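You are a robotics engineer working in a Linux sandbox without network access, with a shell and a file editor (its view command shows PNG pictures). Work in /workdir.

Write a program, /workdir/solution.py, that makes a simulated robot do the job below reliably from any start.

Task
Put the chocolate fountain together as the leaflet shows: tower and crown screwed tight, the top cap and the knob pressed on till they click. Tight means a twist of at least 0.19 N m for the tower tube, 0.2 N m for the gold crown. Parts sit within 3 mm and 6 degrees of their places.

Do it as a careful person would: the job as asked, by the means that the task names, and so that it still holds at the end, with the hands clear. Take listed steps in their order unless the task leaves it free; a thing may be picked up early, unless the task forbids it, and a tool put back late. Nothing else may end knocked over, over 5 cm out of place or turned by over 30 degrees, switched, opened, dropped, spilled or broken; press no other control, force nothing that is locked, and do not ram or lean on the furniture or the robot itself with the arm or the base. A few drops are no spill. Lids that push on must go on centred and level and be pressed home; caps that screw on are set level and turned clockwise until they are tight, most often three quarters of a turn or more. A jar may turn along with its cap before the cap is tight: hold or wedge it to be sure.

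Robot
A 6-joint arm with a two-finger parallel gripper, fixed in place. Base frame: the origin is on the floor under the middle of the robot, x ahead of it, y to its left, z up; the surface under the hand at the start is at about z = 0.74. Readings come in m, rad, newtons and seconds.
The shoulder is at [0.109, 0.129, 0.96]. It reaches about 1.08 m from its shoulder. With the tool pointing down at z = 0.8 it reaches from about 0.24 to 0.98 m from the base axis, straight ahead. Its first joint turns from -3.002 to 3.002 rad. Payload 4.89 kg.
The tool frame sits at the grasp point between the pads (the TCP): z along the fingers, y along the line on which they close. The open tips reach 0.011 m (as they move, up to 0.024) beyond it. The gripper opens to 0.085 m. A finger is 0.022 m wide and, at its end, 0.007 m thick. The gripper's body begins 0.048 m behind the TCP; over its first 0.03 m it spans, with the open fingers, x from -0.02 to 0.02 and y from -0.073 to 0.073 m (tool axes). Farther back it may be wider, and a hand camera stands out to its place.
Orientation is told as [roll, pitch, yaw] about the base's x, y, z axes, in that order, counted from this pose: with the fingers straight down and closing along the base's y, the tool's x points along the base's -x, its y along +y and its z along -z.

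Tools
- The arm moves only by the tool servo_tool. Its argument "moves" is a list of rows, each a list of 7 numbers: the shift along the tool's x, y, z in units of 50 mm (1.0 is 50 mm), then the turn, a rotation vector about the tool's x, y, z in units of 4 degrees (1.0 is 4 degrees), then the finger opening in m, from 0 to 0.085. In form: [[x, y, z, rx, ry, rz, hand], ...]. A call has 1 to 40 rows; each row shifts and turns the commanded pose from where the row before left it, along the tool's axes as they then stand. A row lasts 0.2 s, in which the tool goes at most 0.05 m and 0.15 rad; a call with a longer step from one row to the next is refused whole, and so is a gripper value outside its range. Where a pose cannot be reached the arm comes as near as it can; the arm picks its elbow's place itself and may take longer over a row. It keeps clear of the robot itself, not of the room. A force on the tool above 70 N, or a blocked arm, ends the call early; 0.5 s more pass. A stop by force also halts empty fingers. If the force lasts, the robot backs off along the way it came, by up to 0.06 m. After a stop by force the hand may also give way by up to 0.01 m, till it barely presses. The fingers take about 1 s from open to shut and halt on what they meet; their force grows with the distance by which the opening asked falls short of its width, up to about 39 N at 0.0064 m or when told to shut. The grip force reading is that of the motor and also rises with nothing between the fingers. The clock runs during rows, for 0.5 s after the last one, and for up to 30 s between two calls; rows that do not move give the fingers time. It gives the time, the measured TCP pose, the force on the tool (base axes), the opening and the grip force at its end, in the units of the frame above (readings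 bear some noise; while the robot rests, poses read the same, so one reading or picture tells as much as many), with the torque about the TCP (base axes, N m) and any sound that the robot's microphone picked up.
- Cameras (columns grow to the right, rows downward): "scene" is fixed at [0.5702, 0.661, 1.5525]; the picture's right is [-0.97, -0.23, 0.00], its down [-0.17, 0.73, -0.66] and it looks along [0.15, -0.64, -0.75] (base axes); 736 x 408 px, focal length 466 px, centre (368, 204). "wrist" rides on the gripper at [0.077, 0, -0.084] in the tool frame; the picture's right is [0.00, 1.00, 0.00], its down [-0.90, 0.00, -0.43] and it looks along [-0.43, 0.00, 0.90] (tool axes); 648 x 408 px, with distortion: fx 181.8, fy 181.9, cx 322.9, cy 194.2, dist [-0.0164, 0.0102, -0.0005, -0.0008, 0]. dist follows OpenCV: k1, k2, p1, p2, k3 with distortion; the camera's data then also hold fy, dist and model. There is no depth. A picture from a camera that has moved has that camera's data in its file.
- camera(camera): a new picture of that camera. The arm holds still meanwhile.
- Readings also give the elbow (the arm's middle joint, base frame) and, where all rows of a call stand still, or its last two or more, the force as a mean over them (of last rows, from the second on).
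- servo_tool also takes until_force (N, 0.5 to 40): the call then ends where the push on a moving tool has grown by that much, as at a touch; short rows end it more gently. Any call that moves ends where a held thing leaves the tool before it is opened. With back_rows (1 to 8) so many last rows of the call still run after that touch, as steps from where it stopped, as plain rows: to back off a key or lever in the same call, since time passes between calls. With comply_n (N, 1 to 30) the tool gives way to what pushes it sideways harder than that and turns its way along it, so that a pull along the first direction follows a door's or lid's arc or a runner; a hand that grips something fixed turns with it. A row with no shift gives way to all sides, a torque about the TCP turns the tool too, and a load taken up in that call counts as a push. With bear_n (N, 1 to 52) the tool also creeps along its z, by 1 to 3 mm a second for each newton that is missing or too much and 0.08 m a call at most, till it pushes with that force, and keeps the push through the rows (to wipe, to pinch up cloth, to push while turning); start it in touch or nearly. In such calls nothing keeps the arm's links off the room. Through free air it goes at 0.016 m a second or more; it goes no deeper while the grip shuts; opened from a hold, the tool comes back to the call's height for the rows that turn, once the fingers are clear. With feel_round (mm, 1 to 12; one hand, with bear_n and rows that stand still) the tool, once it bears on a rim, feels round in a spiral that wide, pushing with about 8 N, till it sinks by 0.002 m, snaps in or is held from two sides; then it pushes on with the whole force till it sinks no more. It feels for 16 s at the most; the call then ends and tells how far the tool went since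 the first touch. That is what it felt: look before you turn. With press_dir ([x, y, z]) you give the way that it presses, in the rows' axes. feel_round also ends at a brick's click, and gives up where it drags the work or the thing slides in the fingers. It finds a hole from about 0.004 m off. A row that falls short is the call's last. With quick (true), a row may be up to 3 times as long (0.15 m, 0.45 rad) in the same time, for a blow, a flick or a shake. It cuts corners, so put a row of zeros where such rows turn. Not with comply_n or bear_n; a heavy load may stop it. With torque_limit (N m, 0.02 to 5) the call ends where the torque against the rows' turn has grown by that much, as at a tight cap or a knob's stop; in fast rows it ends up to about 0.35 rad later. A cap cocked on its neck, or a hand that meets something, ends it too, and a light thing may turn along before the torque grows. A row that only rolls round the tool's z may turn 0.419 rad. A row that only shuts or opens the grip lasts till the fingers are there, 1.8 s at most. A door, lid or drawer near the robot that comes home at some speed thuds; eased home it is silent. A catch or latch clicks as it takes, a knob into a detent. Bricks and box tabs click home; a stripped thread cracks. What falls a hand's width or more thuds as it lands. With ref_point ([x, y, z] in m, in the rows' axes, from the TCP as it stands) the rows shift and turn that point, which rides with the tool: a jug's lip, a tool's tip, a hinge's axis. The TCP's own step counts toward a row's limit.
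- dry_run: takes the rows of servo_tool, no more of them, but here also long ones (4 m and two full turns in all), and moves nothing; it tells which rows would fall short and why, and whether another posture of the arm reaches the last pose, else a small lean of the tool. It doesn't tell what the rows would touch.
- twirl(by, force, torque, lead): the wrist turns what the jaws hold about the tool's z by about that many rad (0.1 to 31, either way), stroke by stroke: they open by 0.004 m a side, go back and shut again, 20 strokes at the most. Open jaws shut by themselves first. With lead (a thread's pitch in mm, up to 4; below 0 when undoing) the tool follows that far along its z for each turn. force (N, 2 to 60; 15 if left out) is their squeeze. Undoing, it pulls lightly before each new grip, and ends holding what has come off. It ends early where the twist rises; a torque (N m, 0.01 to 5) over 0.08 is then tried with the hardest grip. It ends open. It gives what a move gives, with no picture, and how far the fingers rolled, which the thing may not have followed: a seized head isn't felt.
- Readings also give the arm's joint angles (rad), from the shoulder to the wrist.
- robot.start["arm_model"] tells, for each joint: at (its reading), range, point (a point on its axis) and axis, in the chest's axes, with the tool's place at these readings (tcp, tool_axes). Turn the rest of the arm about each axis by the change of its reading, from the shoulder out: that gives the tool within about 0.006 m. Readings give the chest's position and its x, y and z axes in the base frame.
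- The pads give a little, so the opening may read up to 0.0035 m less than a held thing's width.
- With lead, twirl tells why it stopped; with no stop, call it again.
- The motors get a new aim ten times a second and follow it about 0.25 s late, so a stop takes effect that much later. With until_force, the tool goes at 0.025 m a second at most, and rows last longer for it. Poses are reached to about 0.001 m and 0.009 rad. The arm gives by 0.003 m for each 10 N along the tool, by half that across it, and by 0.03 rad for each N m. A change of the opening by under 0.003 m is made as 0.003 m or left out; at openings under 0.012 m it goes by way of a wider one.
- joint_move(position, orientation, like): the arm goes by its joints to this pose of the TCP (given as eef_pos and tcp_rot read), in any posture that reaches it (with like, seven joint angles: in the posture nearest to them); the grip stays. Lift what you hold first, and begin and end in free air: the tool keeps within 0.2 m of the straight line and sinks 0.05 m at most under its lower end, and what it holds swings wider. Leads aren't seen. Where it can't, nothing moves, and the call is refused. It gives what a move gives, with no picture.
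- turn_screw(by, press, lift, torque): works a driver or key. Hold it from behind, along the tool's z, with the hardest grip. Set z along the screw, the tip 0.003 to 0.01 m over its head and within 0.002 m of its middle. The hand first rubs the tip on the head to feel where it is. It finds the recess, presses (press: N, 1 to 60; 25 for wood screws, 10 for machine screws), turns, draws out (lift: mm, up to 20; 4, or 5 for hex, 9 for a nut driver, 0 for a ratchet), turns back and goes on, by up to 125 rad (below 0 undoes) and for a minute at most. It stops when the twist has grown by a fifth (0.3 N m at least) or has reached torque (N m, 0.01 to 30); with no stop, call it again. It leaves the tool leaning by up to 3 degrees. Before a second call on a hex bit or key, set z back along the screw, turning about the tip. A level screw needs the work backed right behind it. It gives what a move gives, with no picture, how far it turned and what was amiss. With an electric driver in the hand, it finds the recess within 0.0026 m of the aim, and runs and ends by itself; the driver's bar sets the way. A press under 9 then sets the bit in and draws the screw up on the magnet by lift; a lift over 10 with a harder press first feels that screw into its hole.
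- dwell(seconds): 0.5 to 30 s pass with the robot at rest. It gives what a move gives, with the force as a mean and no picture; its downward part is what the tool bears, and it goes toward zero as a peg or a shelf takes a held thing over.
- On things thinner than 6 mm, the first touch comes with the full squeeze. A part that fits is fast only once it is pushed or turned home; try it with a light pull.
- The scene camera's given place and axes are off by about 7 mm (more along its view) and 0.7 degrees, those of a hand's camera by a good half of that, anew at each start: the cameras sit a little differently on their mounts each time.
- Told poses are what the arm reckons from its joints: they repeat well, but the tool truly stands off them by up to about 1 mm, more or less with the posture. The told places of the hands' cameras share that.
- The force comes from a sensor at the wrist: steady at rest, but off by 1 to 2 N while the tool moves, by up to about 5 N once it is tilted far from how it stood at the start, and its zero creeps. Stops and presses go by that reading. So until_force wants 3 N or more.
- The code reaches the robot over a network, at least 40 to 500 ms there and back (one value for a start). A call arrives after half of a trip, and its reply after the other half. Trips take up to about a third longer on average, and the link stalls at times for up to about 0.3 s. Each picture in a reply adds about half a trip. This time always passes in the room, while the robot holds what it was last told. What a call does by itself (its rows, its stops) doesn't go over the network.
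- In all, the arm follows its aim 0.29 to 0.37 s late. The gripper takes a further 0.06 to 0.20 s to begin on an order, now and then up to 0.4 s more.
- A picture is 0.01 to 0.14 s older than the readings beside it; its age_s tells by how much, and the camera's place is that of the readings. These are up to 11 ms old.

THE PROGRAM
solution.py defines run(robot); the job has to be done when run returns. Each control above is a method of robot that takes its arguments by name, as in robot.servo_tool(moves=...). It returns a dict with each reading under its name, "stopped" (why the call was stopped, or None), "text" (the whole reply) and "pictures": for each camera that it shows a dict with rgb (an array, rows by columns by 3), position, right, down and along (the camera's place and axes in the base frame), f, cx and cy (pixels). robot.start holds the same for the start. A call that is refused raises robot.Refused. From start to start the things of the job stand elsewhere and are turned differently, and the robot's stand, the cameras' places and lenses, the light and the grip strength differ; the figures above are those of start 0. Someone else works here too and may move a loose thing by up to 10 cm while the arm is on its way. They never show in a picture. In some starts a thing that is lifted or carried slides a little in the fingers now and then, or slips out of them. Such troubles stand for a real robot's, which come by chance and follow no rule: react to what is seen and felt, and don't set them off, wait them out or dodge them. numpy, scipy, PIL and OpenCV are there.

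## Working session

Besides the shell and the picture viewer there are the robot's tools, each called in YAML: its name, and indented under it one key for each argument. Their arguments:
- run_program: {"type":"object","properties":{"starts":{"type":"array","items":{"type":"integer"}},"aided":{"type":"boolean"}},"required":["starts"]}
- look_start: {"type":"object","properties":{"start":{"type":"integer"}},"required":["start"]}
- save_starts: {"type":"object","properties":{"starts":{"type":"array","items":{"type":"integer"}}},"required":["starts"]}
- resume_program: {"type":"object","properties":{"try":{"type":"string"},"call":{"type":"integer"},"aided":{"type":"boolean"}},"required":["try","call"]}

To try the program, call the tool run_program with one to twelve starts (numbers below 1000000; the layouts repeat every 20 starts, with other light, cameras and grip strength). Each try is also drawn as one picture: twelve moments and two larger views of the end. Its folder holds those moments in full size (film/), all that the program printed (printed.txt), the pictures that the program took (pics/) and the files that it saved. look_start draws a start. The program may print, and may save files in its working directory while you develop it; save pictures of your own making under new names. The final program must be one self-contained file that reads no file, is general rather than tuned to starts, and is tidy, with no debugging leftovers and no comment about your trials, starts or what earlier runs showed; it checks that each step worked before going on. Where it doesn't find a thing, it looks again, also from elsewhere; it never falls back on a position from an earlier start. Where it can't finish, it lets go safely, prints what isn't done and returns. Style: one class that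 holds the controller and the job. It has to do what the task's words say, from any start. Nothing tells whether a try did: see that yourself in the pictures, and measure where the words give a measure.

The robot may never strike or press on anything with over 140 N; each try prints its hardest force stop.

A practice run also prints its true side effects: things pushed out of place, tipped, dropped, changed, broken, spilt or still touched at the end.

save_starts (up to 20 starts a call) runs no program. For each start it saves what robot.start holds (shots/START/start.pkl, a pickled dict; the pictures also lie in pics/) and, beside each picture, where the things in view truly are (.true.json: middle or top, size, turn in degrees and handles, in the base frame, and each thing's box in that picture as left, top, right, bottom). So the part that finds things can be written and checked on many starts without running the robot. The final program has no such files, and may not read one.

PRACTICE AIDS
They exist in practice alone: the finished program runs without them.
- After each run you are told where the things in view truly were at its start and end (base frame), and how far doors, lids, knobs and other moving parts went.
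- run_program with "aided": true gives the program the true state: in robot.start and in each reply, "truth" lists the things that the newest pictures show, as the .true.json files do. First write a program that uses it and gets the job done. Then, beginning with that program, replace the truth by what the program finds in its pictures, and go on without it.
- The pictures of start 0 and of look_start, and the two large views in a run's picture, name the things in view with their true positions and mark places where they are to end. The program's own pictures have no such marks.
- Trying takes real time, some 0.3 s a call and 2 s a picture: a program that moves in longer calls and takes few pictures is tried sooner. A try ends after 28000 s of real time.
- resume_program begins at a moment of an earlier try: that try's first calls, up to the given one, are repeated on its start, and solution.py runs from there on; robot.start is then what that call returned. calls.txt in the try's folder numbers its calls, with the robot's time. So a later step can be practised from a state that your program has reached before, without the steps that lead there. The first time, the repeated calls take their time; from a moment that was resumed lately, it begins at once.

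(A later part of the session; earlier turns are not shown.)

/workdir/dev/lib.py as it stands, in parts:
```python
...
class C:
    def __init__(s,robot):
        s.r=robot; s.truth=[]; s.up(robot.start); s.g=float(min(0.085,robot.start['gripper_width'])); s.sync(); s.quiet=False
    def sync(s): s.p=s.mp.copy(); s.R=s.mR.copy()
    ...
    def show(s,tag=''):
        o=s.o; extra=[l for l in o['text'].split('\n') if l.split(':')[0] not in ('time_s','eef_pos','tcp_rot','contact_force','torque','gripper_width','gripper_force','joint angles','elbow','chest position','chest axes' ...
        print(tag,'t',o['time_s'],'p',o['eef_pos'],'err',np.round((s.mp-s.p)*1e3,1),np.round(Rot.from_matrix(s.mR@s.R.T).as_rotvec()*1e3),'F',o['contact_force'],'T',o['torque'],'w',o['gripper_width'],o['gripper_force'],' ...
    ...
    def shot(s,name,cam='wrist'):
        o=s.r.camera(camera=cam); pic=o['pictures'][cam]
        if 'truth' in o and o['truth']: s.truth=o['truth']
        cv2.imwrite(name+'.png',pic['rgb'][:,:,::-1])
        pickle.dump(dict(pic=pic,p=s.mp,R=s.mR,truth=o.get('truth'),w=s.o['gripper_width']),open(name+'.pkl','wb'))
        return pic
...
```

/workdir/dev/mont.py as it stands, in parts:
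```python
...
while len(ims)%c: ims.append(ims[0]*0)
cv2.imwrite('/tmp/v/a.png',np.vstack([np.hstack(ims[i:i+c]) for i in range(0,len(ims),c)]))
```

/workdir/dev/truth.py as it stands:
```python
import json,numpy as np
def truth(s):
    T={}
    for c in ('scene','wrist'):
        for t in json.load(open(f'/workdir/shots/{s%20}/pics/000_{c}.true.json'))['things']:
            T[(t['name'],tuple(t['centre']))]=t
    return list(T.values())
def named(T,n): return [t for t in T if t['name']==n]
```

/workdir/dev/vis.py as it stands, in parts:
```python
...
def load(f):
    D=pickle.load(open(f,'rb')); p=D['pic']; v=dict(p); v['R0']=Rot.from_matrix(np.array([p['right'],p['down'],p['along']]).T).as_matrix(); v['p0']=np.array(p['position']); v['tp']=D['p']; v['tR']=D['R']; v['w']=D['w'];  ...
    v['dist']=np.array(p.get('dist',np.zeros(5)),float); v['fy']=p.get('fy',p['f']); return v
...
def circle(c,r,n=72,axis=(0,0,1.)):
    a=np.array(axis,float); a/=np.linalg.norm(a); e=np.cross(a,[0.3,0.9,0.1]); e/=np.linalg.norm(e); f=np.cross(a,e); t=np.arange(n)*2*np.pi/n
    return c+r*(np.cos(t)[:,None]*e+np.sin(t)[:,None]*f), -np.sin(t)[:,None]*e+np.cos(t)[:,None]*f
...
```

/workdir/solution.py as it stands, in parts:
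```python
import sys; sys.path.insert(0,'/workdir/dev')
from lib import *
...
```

```bash
cd /workdir; cat > dev/fountain.py <<'E'
"""Puts the chocolate fountain together.

Everything is found by matching wire models to the edges in the pictures. Grasps, views and
routes are chosen from many candidates with a model of the arm and of what stands around.
Lengths are in metres, except in the tables of shapes, which are in millimetres.
"""
from itertools import product
from types import SimpleNamespace as Record

import cv2
import numpy as np
from scipy.spatial.transform import Rotation, Slerp

MM = 0.001
DEG = np.pi / 180
UP = np.array([0.0, 0.0, 1.0])
DOWNWARD = np.diag([-1.0, 1.0, -1.0])
TABLE = 0.74
OPEN = 0.085

ARM_FOOT = np.array([0.06, 0.0])
UPPER_ARM, FOREARM, WRIST_SIDE, WRIST_AHEAD, TOOL = 0.425, 0.392, 0.134, 0.1, 0.242
JOINT_LOW = np.array([-2.9, -1.6, 0.2, -1.1, 0.45, -2.98])
JOINT_HIGH = np.array([2.9, 1.9, 2.7, 4.7, 2.7, 2.98])
LENS = np.array([0.077, 0.0, -0.084])

CELL = 0.5 * MM
APRON = 60 * MM


def unit(v):
    return v / np.maximum(np.linalg.norm(v, axis=-1, keepdims=True), 1e-12)


def turn(vector):
    """Rotation matrices for rotation vectors of any leading shape."""
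    vector = np.asarray(vector, float)
    return Rotation.from_rotvec(vector.reshape(-1, 3)).as_matrix().reshape(vector.shape + (3,))


def about(axis, angle):
    return turn(np.multiply.outer(angle, np.eye(3)['xyz'.index(axis)]))


def angle_between(a, b):
    return np.arccos(np.clip(np.sum(unit(a) * unit(b), -1), -1, 1))


def shape(section, half_width=None, rims=(), walls=(), lines=()):
    """A body: its section is turned about z, or drawn out along y by half_width each way.

    rims are circles (radius, height), walls are chains of (radius, height) that give
    silhouettes, lines are straight edges. The result holds a table of signed distances.
    """
    section = np.array(section, float) * MM
    outlines = [section] if half_width else [section, section * [-1, 1]]
    low = np.min(outlines, (0, 1)) - APRON
    size = np.ceil((np.max(outlines, (0, 1)) + APRON - low) / CELL).astype(int)
    solid = np.zeros(size[::-1], np.uint8)
    for outline in outlines:
        cv2.fillPoly(solid, [np.round((outline - low) / CELL).astype(np.int32)], 1)
    inside = cv2.distanceTransform(solid, cv2.DIST_L2, 5)
    outside = cv2.distanceTransform(1 - solid, cv2.DIST_L2, 5)
    points, tangents, strips = [np.zeros((0, 3))], [np.zeros((0, 3))], [np.zeros((0, 4))]
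    for radius, height in rims:
        a = np.linspace(0, 2 * np.pi, int(14 + radius * 0.9), endpoint=False)
        points.append(np.c_[radius * np.cos(a), radius * np.sin(a), height + 0 * a] * MM)
        tangents.append(np.c_[-np.sin(a), np.cos(a), 0 * a])
    for a, b in np.array(lines, float).reshape(-1, 2, 3):
        n = int(np.clip(np.linalg.norm(b - a) / 5, 3, 24))
        points.append((a + np.outer(np.arange(n) + 0.5, b - a) / n) * MM)
        tangents.append(np.tile(unit(b - a), (n, 1)))
    for chain in walls:
        for a, b in zip(np.array(chain[:-1], float), np.array(chain[1:], float)):
            n = int(np.ceil(np.linalg.norm(b - a) / 5))
            strips.append(np.c_[(a + np.outer(np.arange(n) + 0.5, b - a) / n) * MM, np.tile(unit(b - a), (n, 1))])
    half_width = half_width * MM if half_width else 0.0
    middle = (np.min(outlines, (0, 1)) + np.max(outlines, (0, 1))) / 2
    return Record(section=section, half_width=half_width, low=low, height=section[:, 1].max(),
                  distances=(outside - np.maximum(inside - 1, 0)) * CELL,
                  middle=np.array([middle[0], 0, middle[1]]),
                  reach=np.hypot(np.linalg.norm(section - middle, axis=1).max(), half_width),
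                  points=np.vstack(points), tangents=np.vstack(tangents), strips=np.vstack(strips))


def loop(*corners):
    return [(a, b) for a, b in zip(corners, corners[1:] + corners[:1])]


def ring(bore, radius, height):
    return shape([(bore, 0), (radius, 0), (radius, height), (bore, height)],
                 rims=[(bore, height), (radius, height), (bore, 0), (radius, 0)],
                 walls=[[(radius, 0), (radius, height)]])


def tier(radius):
    dome = [(21.7 + (radius - 21.7) * r, h) for r, h in ((1, 0), (0.9, 7), (0.7, 13), (0.4, 17.5), (0, 19.5))]
    return shape(dome + [(21.7, 34), (17.3, 34), (17.3, 14), (radius - 15, 8), (radius - 3, 0)],
                 rims=[(17.3, 34), (21.7, 34), (21.7, 19.5), (17.3, 14), (radius, 0)],
                 walls=[dome + [(21.7, 34)]])


def board(length, width):
    x, y = length / 2, width / 2
    return shape([(-x, 0), (x, 0), (x, 8), (-x, 8)], y, lines=loop((-x, -y, 8), (x, -y, 8), (x, y, 8), (-x, y, 8)))


SHAPES = {
    'bowl': shape([(0, 0), (72, 0), (72, 50), (95.8, 96), (95.8, 98), (89, 98), (66, 60), (20.85, 60),
                   (20.85, 74), (18.4, 74), (18.4, 62), (0, 62)], rims=[(95.8, 98), (89, 98)]),
    'control box': shape([(-152, 0), (-60, 0), (-60, 32), (-152, 32)], 32,
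                         lines=loop((-92, -32, 32), (-152, -32, 32), (-152, 32, 32), (-92, 32, 32))[:3]),
    'leaflet': shape([(0, 0), (193, 0), (145, 263), (142, 265)], 210,
                     lines=loop((0, -210, 1), (142, -210, 265), (142, 210, 265), (0, 210, 1))),
    'tier board': board(220, 240),
    'peg board': board(200, 220),
    'auger': shape([(0, 0), (11, 0), (12, 18), (12, 165), (0, 178)], rims=[(11, 0), (11, 18)],
                   walls=[[(11, 0), (11, 18)]]),
    'tube': shape([(14, 0), (17, 0), (17, 54), (20, 54), (20, 58), (17, 58), (17, 172), (14, 172)],
                  rims=[(17, 172), (14, 172), (17, 0), (14, 0), (20, 54), (20, 58)],
                  walls=[[(17, 0), (17, 54)], [(17, 58), (17, 172)]]),
    'guard': ring(21.6, 24.9, 26),
    'spacer': ring(17.4, 20.65, 22),
    'large tier': tier(65.7),
    'middle tier': tier(53.4),
    'small tier': tier(41.9),
    'crown': shape([(17.5, 0), (22.3, 0), (22.3, 22), (25.9, 22), (25.9, 26), (13.8, 26), (13.8, 16), (17.5, 16)],
                   rims=[(25.9, 26), (13.8, 26), (22.3, 0), (25.9, 22)], walls=[[(22.3, 0), (22.3, 22)]]),
    'cap': shape([(0, 0), (12, 0), (12, 7), (18, 7), (18, 10), (7.8, 10), (7.8, 26), (0, 26)],
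                 rims=[(7.8, 26), (18, 10), (18, 7), (7.8, 10)], walls=[[(7.8, 10), (7.8, 26)]]),
    'knob': shape([(0, 0), (13.85, 0), (11.5, 19), (0, 19)], rims=[(11.5, 19), (13.85, 0)],
                  walls=[[(13.85, 0), (11.5, 19)]]),
}


def thing(kind, pos, rot=np.eye(3)):
    return Record(kind=kind, shape=SHAPES[kind], pos=np.array(pos, float), rot=np.array(rot, float))


def distance(body, points):
    """Signed distances from points to a thing."""
    form, local = body.shape, (points - body.pos) @ body.rot
    across = local[..., 0] if form.half_width else np.hypot(local[..., 0], local[..., 1])
    u, v = (across - form.low[0]) / CELL, (local[..., 2] - form.low[1]) / CELL
    rows, columns = form.distances.shape
    column, row = np.clip(u + 0.5, 0, columns - 1).astype(int), np.clip(v + 0.5, 0, rows - 1).astype(int)
    flat, beyond = form.distances[row, column], np.hypot(u - column, v - row) * CELL
    flat = np.where(beyond > CELL, np.hypot(flat, beyond), flat)
    if not form.half_width:
        return flat
    side = np.abs(local[..., 1]) - form.half_width
    return np.where((flat > 0) & (side > 0), np.hypot(flat, side), np.maximum(flat, side))


def finger_tip(opening):
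    """How far the finger tips reach beyond the TCP."""
    return np.sqrt(0.0571 ** 2 - (opening / 2 - 0.0049) ** 2) - 0.032


def hand_balls(opening):
    """Balls (x, y, z, radius) that cover the hand, in the tool frame."""
    half, tip = opening / 2 / MM, finger_tip(opening) / MM
    swing = np.arcsin(37.6 / 57.1) - np.arcsin((half - 4.9) / 57.1)
    knuckle = np.array([30.6, -83]) + 31.8 * np.array([np.cos(swing - 0.13), np.sin(swing - 0.13)])
    joint, inner = np.array([half + 25.7, tip - 51]), np.array([half + 7.8, tip - 44.6])
    side = [(x, half + 3.5, tip - z, 3.5) for x in (-7.5, 0, 7.5) for z in (3.5, 9, 15, 21, 27, 33)]
    side += [(x, half + y, tip, 0) for x in (-11, 11) for y in (1, 6)]
    side += [(x, half + 7, tip - 32, 6) for x in (-5, 5)]
    for a, b, xs, radius, n in ((inner, joint, (-7, 7), 8, 3), (joint, knuckle, (-7, 7), 8, 5),
                                (knuckle, (30.6, -83), (0,), 10, 3), (inner, (12.7, -76.6), (-13, 0, 13), 7, 6)):
        side += [(x, y, z, radius) for x in xs for y, z in np.linspace(a, b, n)]
    side += [(x, 14, -64, 16) for x in (-4, 4)] + [(0, 12, -94, 30), (-43, 7, -95, 13), (-43, 7, -110, 13)]
    side += [(-55, 17, -84, 0)]
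    side = np.array(side, float)
    middle = [(0, 0, -64, 17), (0, 0, -125, 40), (0, 0, -150, 40), (0, 0, -175, 42), (0, 0, -205, 46),
              (55, 0, -116, 12), (84, 0, -98, 23)]
    return np.vstack([side, side * [1, -1, 1, 1], middle]) * MM


class Unfinished(Exception):
    """A step of the job can't be done."""


class Fountain:
    """Controller and job."""

    def __init__(self, robot):
        self.robot = robot
        self.shoulder = np.append(ARM_FOOT, robot.start['chest position'][2])
        self.opening = OPEN
        self.mount = np.zeros(6)
        self.table = TABLE
        self.things = {}
        self.held = None
        self.read(robot.start)

    # ------------------------------------------------------------------ arm model

    def forward(self, q):
        """TCP places and axes, and balls that cover the arm, for joint angles (..., 6)."""
        q = np.asarray(q, float)
        angles = np.moveaxis(q, -1, 0)[..., None]
        out = np.cos(angles[0]) * [1, 0, 0] + np.sin(angles[0]) * [0, 1, 0]
        left = np.cross(UP, out)

        def along(a):
            return np.sin(a) * out + np.cos(a) * UP

        pitch = angles[1] + angles[2] - angles[3]
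        ahead = along(pitch + np.pi / 2)
        z = np.cos(angles[4]) * left - np.sin(angles[4]) * along(pitch)
        x = -np.cos(angles[5]) * ahead - np.sin(angles[5]) * np.cross(z, ahead)
        elbow = self.shoulder + UPPER_ARM * along(angles[1])
        wrist = elbow + FOREARM * along(angles[1] + angles[2])
        second = wrist + WRIST_SIDE * left
        third = second + WRIST_AHEAD * ahead
        balls = [(elbow + (self.shoulder - elbow) * k / 8 + 0.138 * left, 0.062) for k in range(5)]
        balls += [(elbow + (wrist - elbow) * k / 12 + 0.007 * left, 0.062 if k < 3 else 0.047) for k in range(13)]
        balls += [(wrist + k * left, 0.048) for k in (-0.02, 0.04, 0.08)] + [(elbow + 0.07 * left, 0.065)]
        balls += [(second + k * ahead, 0.048) for k in (-0.025, 0.015, 0.055)]
        balls += [(third + k * z, 0.048) for k in (-0.025, 0.01)]
        return Record(pos=third + TOOL * z, rot=np.stack([x, np.cross(z, x), z], -1),
                      centres=np.stack([b[0] for b in balls], -2), radii=np.array([b[1] for b in balls]))

    def inverse(self, pos, rot):
        """Joint angles in the elbow-up posture for TCP poses; NaN where there are none."""
        z = rot[..., 2]
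        third = pos - TOOL * z - self.shoulder
        with np.errstate(invalid='ignore'):
            q1 = np.arctan2(third[..., 1], third[..., 0]) - np.arcsin(WRIST_SIDE / np.hypot(third[..., 0], third[..., 1]))
            out = np.stack([np.cos(q1), np.sin(q1), 0 * q1], -1)
            q5 = np.arccos(np.clip(np.sum(z * np.cross(UP, out), -1), -1, 1))
            pitch = np.arctan2(-np.sum(z * out, -1), -z[..., 2] + 0 * q1)
            ahead = np.cos(pitch)[..., None] * out - np.sin(pitch)[..., None] * UP
            wrist = third - WRIST_AHEAD * ahead
            a, b = np.sum(wrist * out, -1), wrist[..., 2]
            q3 = np.arccos((a * a + b * b - UPPER_ARM ** 2 - FOREARM ** 2) / (2 * UPPER_ARM * FOREARM))
        q2 = np.arctan2(a, b) - np.arctan2(FOREARM * np.sin(q3), UPPER_ARM + FOREARM * np.cos(q3))
        q6 = np.arctan2(-np.sum(rot[..., 0] * np.cross(z, ahead), -1), -np.sum(rot[..., 0] * ahead, -1))
        return np.stack([q1, q2, q3, q2 + q3 - pitch, q5, q6], -1)

    @staticmethod
    def allowed(q):
        pitch = q[..., 1] + q[..., 2] - q[..., 3]
        return np.all((q > JOINT_LOW) & (q < JOINT_HIGH), -1) & (pitch > -2.1) & (pitch < 1.1)

    def gaps(self, q, balls, skip=(), floor=True):
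        """The least gap, up to 5 cm, between the robot and its surroundings in each posture."""
        arm = self.forward(np.reshape(q, (-1, 6)))
        centres = np.concatenate([arm.pos[:, None] + balls[:, :3] @ arm.rot.transpose(0, 2, 1), arm.centres], 1)
        radii = np.concatenate([balls[:, 3], arm.radii])
        bottoms = centres[..., 2] - radii
        least = np.minimum(bottoms.min(1) - self.table, 0.05) if floor else np.full(len(centres), 0.05)
        for name, body in self.things.items():
            if name in skip:
                continue
            middle = body.pos + body.rot @ body.shape.middle
            top = middle[2] + (0.01 if 'board' in name else body.shape.reach)
            posture, ball = np.nonzero(bottoms < top + 0.05)
            near = np.linalg.norm(centres[posture, ball] - middle, axis=1) < body.shape.reach + radii[ball] + 0.05
            posture, ball = posture[near], ball[near]
            np.minimum.at(least, posture, distance(body, centres[posture, ball]) - radii[ball])
        return least.reshape(np.shape(q)[:-1])

    def moving_balls(self, opening=None):
        """Balls on the hand and on what it holds, in the tool frame."""
        balls = hand_balls(self.width if self.held else self.opening if opening is None else opening)
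        if not self.held:
            return balls
        corners = self.held.shape.section
        chain = np.vstack([np.linspace(a, b, 2 + int(np.linalg.norm(b - a) / 0.02), endpoint=False)
                           for a, b in zip(corners, np.roll(corners, -1, 0))])
        chain = chain[chain[:, 0] > 0.8 * np.interp(chain[:, 1], [0, self.held.shape.height], [corners[:, 0].max() * 0.7, 0])]
        points = (np.c_[chain[:, 0], 0 * chain[:, 0], chain[:, 1]] @ about('z', np.arange(10) * np.pi / 5)).reshape(-1, 3)
        return np.vstack([balls, np.c_[self.held.pos + points @ self.held.rot.T, np.full(len(points), 0.002)]])

    # ------------------------------------------------------------------ motion

    def read(self, reply):
        self.reply = reply
        self.pos = np.array(reply['eef_pos'], float)
        self.rot = Rotation.from_euler('xyz', reply['tcp_rot']).as_matrix() @ DOWNWARD
        self.joints = np.delete(np.array(reply['joint angles'], float), 2)
        self.width = float(reply['gripper_width'])
        self.force = np.array(reply['contact_force'], float)
        self.torque = np.array(reply['torque'], float)

    def send(self, rows, **options):
        """Runs rows (shift, turn) at the present opening; tells whether all of them ran."""
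        moves = [[*map(float, row[:3] / 0.05), *map(float, row[3:] / (4 * DEG)), float(self.opening)] for row in rows]
        self.read(self.robot.servo_tool(moves=moves, **options))
        return not self.reply['stopped']

    def follow(self, pos, rot, step=0.045, swing=0.14, **options):
        """Leads the TCP from where it is through the given poses, easing in and out."""
        pos = np.vstack([self.pos, pos])
        rot = Rotation.from_matrix(np.vstack([self.rot[None], np.reshape(rot, (-1, 3, 3))]))
        effort = np.maximum(np.linalg.norm(np.diff(pos, axis=0), axis=1) / step, (rot[:-1].inv() * rot[1:]).magnitude() / swing)
        marks = np.append(0, np.cumsum(effort + 1e-6))
        count = int(np.ceil(marks[-1] + (1 if marks[-1] > 0.5 else 0)))
        shares = np.ones(count)
        shares[[0, -1]] = 0.5
        stops = np.minimum(np.append(0, np.cumsum(shares)) / shares.sum(), 1) * marks[-1]
        places = np.stack([np.interp(stops, marks, c) for c in pos.T], 1)
        axes = Slerp(marks, rot)(stops)
        rows = np.c_[axes[:-1].inv().apply(np.diff(places, axis=0)), (axes[:-1].inv() * axes[1:]).as_rotvec()]
        return all(self.send(rows[i:i + 40], **options) for i in range(0, len(rows), 40))

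    def move(self, pos, rot=None, **options):
        """A straight move; tells whether it ran to its end."""
        return self.follow([pos], [self.rot if rot is None else rot], **options)

    def settle(self, pos, rot):
        """Trims the pose until it is the wanted one."""
        for _ in range(3):
            if np.linalg.norm(pos - self.pos) < 0.0005 and Rotation.from_matrix(self.rot.T @ rot).magnitude() < 0.006:
                break
            self.move(pos, rot)

    def route(self, start, goal, balls):
        """Postures that lead from start to goal clear of everything, or None."""
        rise = np.array([0, -1, 0, -1, 0, 0])
        fold = np.array([0, -1, 1.3, 0.3, 0, 0])
        detours = [np.zeros(6)] + [way * size for size in (0.08, 0.18, 0.32, 0.5) for way in (rise, rise + fold / 2)]
        plans = sorted(([start, start + a, goal + b, goal] for a, b in product(detours, repeat=2)),
                       key=lambda plan: np.abs(np.diff(plan, axis=0))[:, :3].sum())
        ends = self.gaps(np.array([start, goal]), balls)
        for margin in (0.03, 0.012):
            for plan in plans:
                legs = [np.linspace(a, b, 1 + int(np.ceil(np.abs(b - a) @ [50, 45, 35, 16, 16, 8])))[1:] for a, b in zip(plan, plan[1:])]
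                path = np.vstack([start] + legs)
                if len(path) < 2 or not self.allowed(path[len(legs[0]) + 1:]).all():
                    continue
                way = np.linalg.norm(self.forward(path).pos[:, None] - self.forward(path[[0, -1]]).pos, axis=2)
                needed = np.minimum(margin, (ends - 0.002 + 0.15 * way).min(1))
                if (self.gaps(path[::4], balls) >= needed[::4]).all() and (self.gaps(path, balls) >= needed).all():
                    return path
        return None

    def travel(self, goal):
        """Goes to a posture round all that is in the way; tells whether it got there."""
        if np.abs(goal - self.joints).max() < 0.01:
            return True
        path = self.route(self.joints, goal, self.moving_balls())
        if path is None:
            return False
        poses = self.forward(path[1:])
        return self.follow(poses.pos, poses.rot) and np.linalg.norm(self.pos - poses.pos[-1]) < 0.01

    def grip(self, opening):
        self.opening = float(np.clip(opening, 0, OPEN))
        self.send(np.zeros((1, 6)))

    # ------------------------------------------------------------------ pictures

    def view(self, picture, on_hand):
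        """A picture without distortion, with its camera's data and its edges."""
        lens = np.array([[picture['f'], 0, picture['cx']], [0, picture.get('fy', picture['f']), picture['cy']], [0, 0, 1]])
        rgb = np.array(picture['rgb'], np.float32)
        if 'dist' in picture:
            maps = cv2.initUndistortRectifyMap(lens, np.array(picture['dist'], float), None, lens, rgb.shape[1::-1], cv2.CV_32FC1)
            rgb = cv2.remap(rgb, *maps, cv2.INTER_CUBIC, borderMode=cv2.BORDER_REPLICATE)
        axes = np.array([picture['right'], picture['down'], picture['along']], float).T
        seen = Record(lens=lens, told_pos=np.array(picture['position'], float), on_hand=on_hand,
                      told_rot=Rotation.from_matrix(axes).as_matrix(), free=np.zeros(rgb.shape[:2], np.uint8))
        seen.free[4:-4, 4:-4] = 1
        if on_hand:
            balls = hand_balls(min(self.width, OPEN))
            eye, facing = self.eye(seen)
            local = (self.pos + balls[:, :3] @ self.rot.T - eye) @ facing
            for (x, y, z), radius in zip(local, balls[:, 3] + 0.0015):
                if z > radius + 0.015:
                    centre = (lens @ [x / z, y / z, 1])[:2]
                    cv2.circle(seen.free, tuple(map(int, centre.round())), int(lens[0, 0] * radius * np.hypot(z, np.hypot(x, y) / 2) / z ** 2), 0, -1)
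        seen.rgb = cv2.GaussianBlur(rgb, (0, 0), 0.6) * (160 / np.percentile(rgb[::4, ::4][seen.free[::4, ::4] > 0], 75))
        slope = cv2.Sobel(seen.rgb, -1, 1, 0) / 8 + 1j * cv2.Sobel(seen.rgb, -1, 0, 1) / 8
        doubled = (slope ** 2).sum(2)
        strength = np.abs(doubled)
        seen.edges = (doubled / (strength + 40) * seen.free).astype(np.complex64)
        return seen

    def look(self, camera='wrist'):
        reply = self.robot.camera(camera=camera)
        if 'eef_pos' in reply:
            self.read(reply)
        return self.view(reply['pictures'][camera], camera == 'wrist')

    def eye(self, seen):
        """The camera's place and axes, corrected for how it sits on its mount."""
        if not seen.on_hand:
            return seen.told_pos, seen.told_rot
        return seen.told_pos + seen.told_rot @ self.mount[:3], seen.told_rot @ turn(self.mount[3:])

    def project(self, seen, points, tangents=None):
        """Pixels of points as complex numbers, whether they are in sight, and their edges' normals."""
        eye, facing = self.eye(seen)
        local = (points - eye) @ facing
        depth = np.maximum(local[..., 2], 1e-3)
        x, y = local[..., 0] / depth, local[..., 1] / depth
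        pixels = x * seen.lens[0, 0] + seen.lens[0, 2] + 1j * (y * seen.lens[1, 1] + seen.lens[1, 2])
        visible = (self.pick(seen.free, pixels) > 0) & (depth > 0.02)
        if tangents is None:
            return pixels, visible
        t = tangents @ facing
        normals = (t[..., 1] - y * t[..., 2]) - 1j * (t[..., 0] - x * t[..., 2])
        return pixels, visible, normals / np.maximum(np.abs(normals), 1e-9)

    @staticmethod
    def pick(image, pixels):
        rows, columns = image.shape[:2]
        return image[np.clip(pixels.imag + 0.5, 0, rows - 1).astype(int), np.clip(pixels.real + 0.5, 0, columns - 1).astype(int)]

    def outline(self, body, seen):
        """Points and tangents of the edges that a thing turns to a camera."""
        form, eye = body.shape, self.eye(seen)[0]
        local = (eye - body.pos) @ body.rot
        r, h, dr, dh = form.strips.T
        cosine = (r + dr * (local[2] - h) / dh) / max(np.hypot(local[0], local[1]), 1e-6)
        r, h, dr, dh = np.tile(form.strips[np.abs(cosine) < 0.98], (2, 1)).T
        half = np.arccos(cosine[np.abs(cosine) < 0.98])
        a = np.arctan2(local[1], local[0]) + np.append(half, -half)
        points = body.pos + np.vstack([form.points, np.c_[r * np.cos(a), r * np.sin(a), h]]) @ body.rot.T
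        tangents = np.vstack([form.tangents, np.c_[dr * np.cos(a), dr * np.sin(a), dh]]) @ body.rot.T
        if form.half_width:
            return points, tangents
        sight = points[:, None] + unit(eye - points)[:, None] * np.arange(0.002, 2 * form.reach, 0.002)[:, None]
        shown = distance(body, sight).min(1) > -0.0007
        return points[shown], tangents[shown]

    def agreement(self, seen, points, tangents, blur=0.0):
        """How well the picture's edges agree with model edges, and which of these are in sight."""
        edges = seen.edges
        if blur:
            edges = cv2.GaussianBlur(edges.view(np.float32).reshape(edges.shape + (2,)), (0, 0), blur).view(np.complex64)[..., 0]
        pixels, visible, normals = self.project(seen, points, tangents)
        return (self.pick(edges, pixels) * normals.conj() ** 2).real * visible, visible

    def score(self, body, views):
        """The share of a thing's outline that the pictures bear out."""
        found = [self.agreement(seen, *self.outline(body, seen)) for seen in views]
        return sum(f[0].sum() for f in found) / (sum(f[1].sum() for f in found) + 10)

    def sweep(self, kind, views, pos, rot, blur):
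        """Scores many poses of a thing at once by its fixed edges."""
        form, total, count = SHAPES[kind], 0, 0
        every = max(1, len(form.points) // 48)
        points = pos[:, None] + form.points[::every] @ np.swapaxes(rot, -1, -2)
        tangents = form.tangents[::every] @ np.swapaxes(rot, -1, -2)
        for seen in views:
            agreed, visible = self.agreement(seen, points, tangents, blur)
            total, count = total + agreed.sum(1), count + visible.sum(1)
        return total / np.maximum(count, 0.7 * points.shape[1])

    def matches(self, body, seen, reach):
        """Edges found within reach pixels of a thing's outline: points, planes, misses and weights."""
        points, tangents = self.outline(body, seen)
        pixels, visible, normals = self.project(seen, points, tangents)
        points, pixels, normals = points[visible], pixels[visible], normals[visible]
        if not len(points):
            return points, points, np.zeros(0), np.zeros(0)
        offsets = np.linspace(-1, 1, 2 * int(np.ceil(reach * 2 + 2)) + 1) * np.ceil(reach * 2 + 2) / 2
        across = pixels[:, None] + normals[:, None] * offsets
        profile = sum(cv2.remap(seen.rgb, p.real.astype(np.float32), p.imag.astype(np.float32), cv2.INTER_CUBIC)
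                      for p in (across + k * 1j * normals[:, None] for k in (-0.7, 0.7))) / 2
        slope = np.linalg.norm(profile[:, 2:] - profile[:, :-2], axis=2)
        peaks = (slope[:, 1:-1] >= slope[:, :-2]) & (slope[:, 1:-1] >= slope[:, 2:])
        merit = peaks * np.sqrt(slope[:, 1:-1]) * np.exp(-(offsets[2:-2] / reach) ** 2)
        best, each = merit.argmax(1) + 1, np.arange(len(points))
        before, peak, after = slope[each, best - 1], slope[each, best], slope[each, best + 1]
        misses = offsets[best + 1] + 0.25 * np.clip((before - after) / np.minimum(before - 2 * peak + after, -1e-6), -1, 1)
        aligned = (self.pick(seen.edges, pixels + normals * misses) * normals.conj() ** 2).real
        weights = (merit.max(1) > 0) * np.clip((peak - 3) / 20, 0, 1) * np.clip(aligned * 2, 0, 1)
        eye, facing = self.eye(seen)
        local = (points - eye) @ facing
        slant = -(normals.real * local[:, 0] + normals.imag * local[:, 1]) / local[:, 2]
        planes = np.c_[normals.real, normals.imag, slant] * (seen.lens[0, 0] / local[:, 2:]) @ facing.T
        return points, planes, misses, weights

    def fit(self, body, views, spread, reaches=(3, 2, 1.5, 1.2, 1.2), frame=np.eye(3), calibrate=False):
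        """Moves a thing till its outline lies on the pictures' edges.

        spread tells how far its place and turn may be off along the axes of frame. With
        calibrate, the hand camera's seat on its mount is fitted along with it.
        """
        body = thing(body.kind, body.pos, body.rot)
        stiffness = np.diag(1 / np.square(np.append(spread, [0.005] * 3 + [0.01] * 3 if calibrate else [])))
        moved = np.append(np.zeros(6), self.mount if calibrate else [])
        for reach in reaches:
            pivot = body.pos + body.rot @ body.shape.middle
            slopes, misses, weights = [], [], []
            for seen in views:
                points, planes, miss, weight = self.matches(body, seen, reach)
                columns = [planes @ frame, np.cross(points - pivot, planes) @ frame]
                if calibrate:
                    eye, facing = self.eye(seen)
                    columns += [-planes @ facing, -np.cross(points - eye, planes) @ facing]
                slopes.append(np.hstack(columns))
                misses.append(miss)
                weights.append(weight)
            slopes, misses, weights = np.vstack(slopes), np.concatenate(misses), np.concatenate(weights)
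            change = np.zeros(len(moved))
            for scale in (reach, reach / 2, reach / 3, reach / 3):
                weighted = slopes.T * (weights / (1 + ((misses - slopes @ change) / scale) ** 2))
                change = np.linalg.solve(weighted @ slopes + stiffness, weighted @ misses - stiffness @ moved)
            moved += change
            twist = turn(frame @ change[3:6])
            body.pos, body.rot = pivot + frame @ change[:3] + twist @ (body.pos - pivot), twist @ body.rot
            if calibrate:
                self.mount = moved[6:].copy()
        body.score = self.score(body, views)
        return body

    # ------------------------------------------------------------------ finding the base and the leaflet

    def best_upright(self, kind, views, places, yaws, blur, spread, tries=4):
        """The best fit of an upright thing among the given places and turns."""
        pos, yaw = np.repeat(places, len(yaws), 0), np.tile(yaws, len(places))
        scores = np.concatenate([self.sweep(kind, views, pos[i:i + 5000], about('z', yaw[i:i + 5000]), blur)
                                 for i in range(0, len(pos), 5000)])
        fits = []
        for _ in range(tries):
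            best = scores.argmax()
            fits.append(self.fit(thing(kind, pos[best], about('z', yaw[best])), views, spread, (5, 3, 2, 1.5)))
            scores[(np.linalg.norm(pos - pos[best], axis=1) < 0.025) & (np.abs(yaw - yaw[best]) < 0.2)] = -1
        return max(fits, key=lambda body: body.score)

    def grid(self, centre, half, pitch, rot=np.eye(3)):
        """Places on the table within a rectangle."""
        x, y = np.meshgrid(*(np.arange(-size, size + 1e-9, pitch) for size in half))
        return [centre[0], centre[1], self.table] + np.c_[x.ravel(), y.ravel(), np.zeros(x.size)] @ rot.T

    def spot_bowl(self, seen):
        places = self.grid(self.shoulder, (1.1, 1.1), 0.006)
        span = np.linalg.norm(places[:, :2] - ARM_FOOT, axis=1)
        places = places[(span > 0.3) & (span < 1.05) & self.project(seen, places + 0.098 * UP)[1]]
        if not len(places):
            return None
        return self.best_upright('bowl', [seen], places, [0.0], 1.5, [0.02, 0.02, 0.02, 0.02, 0.02, 1e-3])

    def spot_leaflet(self, views, axis, yaw):
        facing = about('z', yaw)
        places = self.grid(axis + facing @ [0.22, 0, 0], (0.09, 0.16), 0.01, facing)
        return self.best_upright('leaflet', views, places, yaw + np.arange(-40, 41, 4) * DEG, 3, [0.03, 0.03, 0.01, 0.02, 0.02, 0.1], 6)
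E
cat > dev/off.py <<'E'
import sys,pickle,time; sys.path.insert(0,'/workdir/dev')
from fountain import *
import fountain
from truth import *
class Fake:
    def __init__(s,st): s.start=pickle.load(open(f'/workdir/shots/{st%20}/start.pkl','rb'))
def true_axis(s):
    b=named(truth(s),'fountain base')[0]; y=np.radians(b['yaw']+90)
    return np.array([b['centre'][0]+0.03*np.cos(y),b['centre'][1]+0.03*np.sin(y),0.74]),y
def draw(F,seen,bodies,k=2,box=None,col=(0,0,255),mask=False):
    im=np.clip(seen.rgb[:,:,::-1],0,255).astype('u1').copy()
    if mask: im[seen.free==0]=im[seen.free==0]//2+np.array([60,0,0],'u1')
    x0,y0,x1,y1=box or (0,0,im.shape[1],im.shape[0])
    im=cv2.warpAffine(im,np.array([[k,0,-k*x0],[0,k,-k*y0]],float),(int((x1-x0)*k),int((y1-y0)*k)),flags=cv2.INTER_CUBIC)
    for b in bodies:
        P,T=F.outline(b,seen); px,vis=F.project(seen,P)
        for q in px[vis]: cv2.circle(im,(int((q.real-x0)*k*16),int((q.imag-y0)*k*16)),14,col,-1,cv2.LINE_AA,4)
    return im
def crop(F,seen,b,size=None,out=240,others=(),show=True):
    c=b.pos+b.rot@b.shape.middle; px=F.project(seen,c[None])[0][0]
    if size is None: size=2.6*b.shape.reach*seen.lens[0,0]/max(((c-F.eye(seen)[0])@F.eye(seen)[1])[2],0.03)
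    return cv2.resize(draw(F,seen,[b,*others] if show else [],out/size,(px.real-size/2,px.imag-size/2,px.real+size/2,px.imag+size/2)),(out,out))
def sheet(ims,cols,out='/tmp/v/a.png'):
    ims=list(ims)
    while len(ims)%cols: ims.append(ims[0]*0)
    cv2.imwrite(out,np.vstack([np.hstack(ims[i:i+cols]) for i in range(0,len(ims),cols)]))
def label(im,t): cv2.putText(im,str(t),(3,13),0,0.45,(0,0,0),3); cv2.putText(im,str(t),(3,13),0,0.45,(0,255,0),1); return im
E
cat > /tmp/t1.py <<'E'
import sys; sys.path.insert(0,'/workdir/dev')
from off import *
ims=[]
for s in range(20):
    r=Fake(s); F=Fountain(r); t=time.time()
    v=F.view(r.start['pictures']['scene'],False); b=F.spot_bowl(v); A,y=true_axis(s); t1=time.time()-t
    L=F.spot_leaflet([v],b.pos,y); rel=about('z',y).T@(L.pos-A)
    print(s,np.round((b.pos-A)*1e3),round(b.score,2),round(t1,2),'leaf',np.round(rel*1e3),round(np.degrees((np.arctan2(L.rot[1,0],L.rot[0,0])-y+np.pi)%(2*np.pi)-np.pi)),round(L.score,2),round(time.time()-t-t1,2), np.abs(F.inverse(F.pos,F.rot)-F.joints).max().round(4),np.round((F.forward(F.joints).pos-F.pos)*1e3,1))
    ims.append(label(cv2.resize(draw(F,v,[b,L],1),(460,255),interpolation=cv2.INTER_AREA),s))
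sheet(ims,4)
w=F.view(r.start['pictures']['wrist'],True); cv2.imwrite('/tmp/v/b.png',draw(F,w,[],2,mask=True))
E
python /tmp/t1.py
```

```text
0 [14. -8. -3.] 0.62 0.27 leaf [196.  17.  -0.] -1 0.77 0.07 0.0016 [-0.2 -0.9 -0.4]
1 [-7. 27.  1.] 0.77 0.2 leaf [166.  20.   3.] 2 0.79 0.07 0.0012 [-0.6  0.4  0.6]
2 [  6. -14.   8.] 0.71 0.23 leaf [218.   2.  16.] 4 0.76 0.08 0.0012 [-0.1 -0.5  0. ]
3 [2. 3. 8.] 0.73 0.21 leaf [158. -31.  10.] 8 0.77 0.07 0.0016 [-0.1 -0.2  0.2]
4 [ 7.  5. -0.] 0.73 0.25 leaf [188. -14.   5.] -5 0.81 0.08 0.0011 [ 0.3 -0.   0.1]
5 [10.  4.  1.] 0.74 0.19 leaf [175. -24.   5.] 1 0.76 0.08 0.0015 [ 0.2  0.3 -0.4]
6 [12.  5. 14.] 0.71 0.21 leaf [194.   7.  22.] 0 0.84 0.07 0.0021 [-0.5 -0.  -0.6]
7 [-7. -0.  0.] 0.74 0.2 leaf [176. -51.   7.] 4 0.76 0.07 0.0012 [-0.3  0.   0.5]
8 [-14. -11.   4.] 0.69 0.24 leaf [183. -42.   8.] 1 0.75 0.07 0.0014 [0.2 0.3 0.4]
9 [15. 15. 19.] 0.63 0.25 leaf [161. -46.   9.] -8 0.83 0.07 0.0012 [-0.5 -0.5  0.5]
10 [11. -4. 10.] 0.69 0.24 leaf [ 230. -111.   17.] -9 0.75 0.08 0.0004 [-0.   0.1 -0.1]
11 [ -5.   1. -23.] 0.79 0.25 leaf [221. -16. -13.] 1 0.75 0.07 0.0017 [ 0.3 -0.7  0.4]
12 [-3. -2. -5.] 0.75 0.2 leaf [208.  45.  -0.] -2 0.81 0.08 0.0004 [-0.1  0.1  0.1]
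13 [-12.   8.   2.] 0.76 0.22 leaf [164. -32.   2.] -6 0.76 0.08 0.0018 [ 0.6 -0.   0.5]
14 [11. 12.  7.] 0.74 0.19 leaf [176.   7.   1.] -2 0.68 0.08 0.0012 [0.1 0.1 0.5]
15 [20. -3.  4.] 0.84 0.2 leaf [ 160. -122.   14.] 2 0.75 0.08 0.0009 [-0.5  0.1  0.1]
16 [19. -3. -1.] 0.72 0.2 leaf [218.  -3.   7.] 0 0.81 0.08 0.0009 [-0.5 -0.  -0.7]
17 [  1.   5. -22.] 0.72 0.22 leaf [194.  45. -14.] 0 0.78 0.08 0.001 [-0.3 -0.2  0.7]
18 [-6. -3. 16.] 0.81 0.19 leaf [208. -13.   2.] -2 0.57 0.08 0.0016 [-0.3 -0.1  0.6]
19 [-12.  -3.  19.] 0.74 0.19 leaf [187. -65.  14.] 1 0.65 0.08 0.0018 [-0.1 -0.3 -0.7]
```

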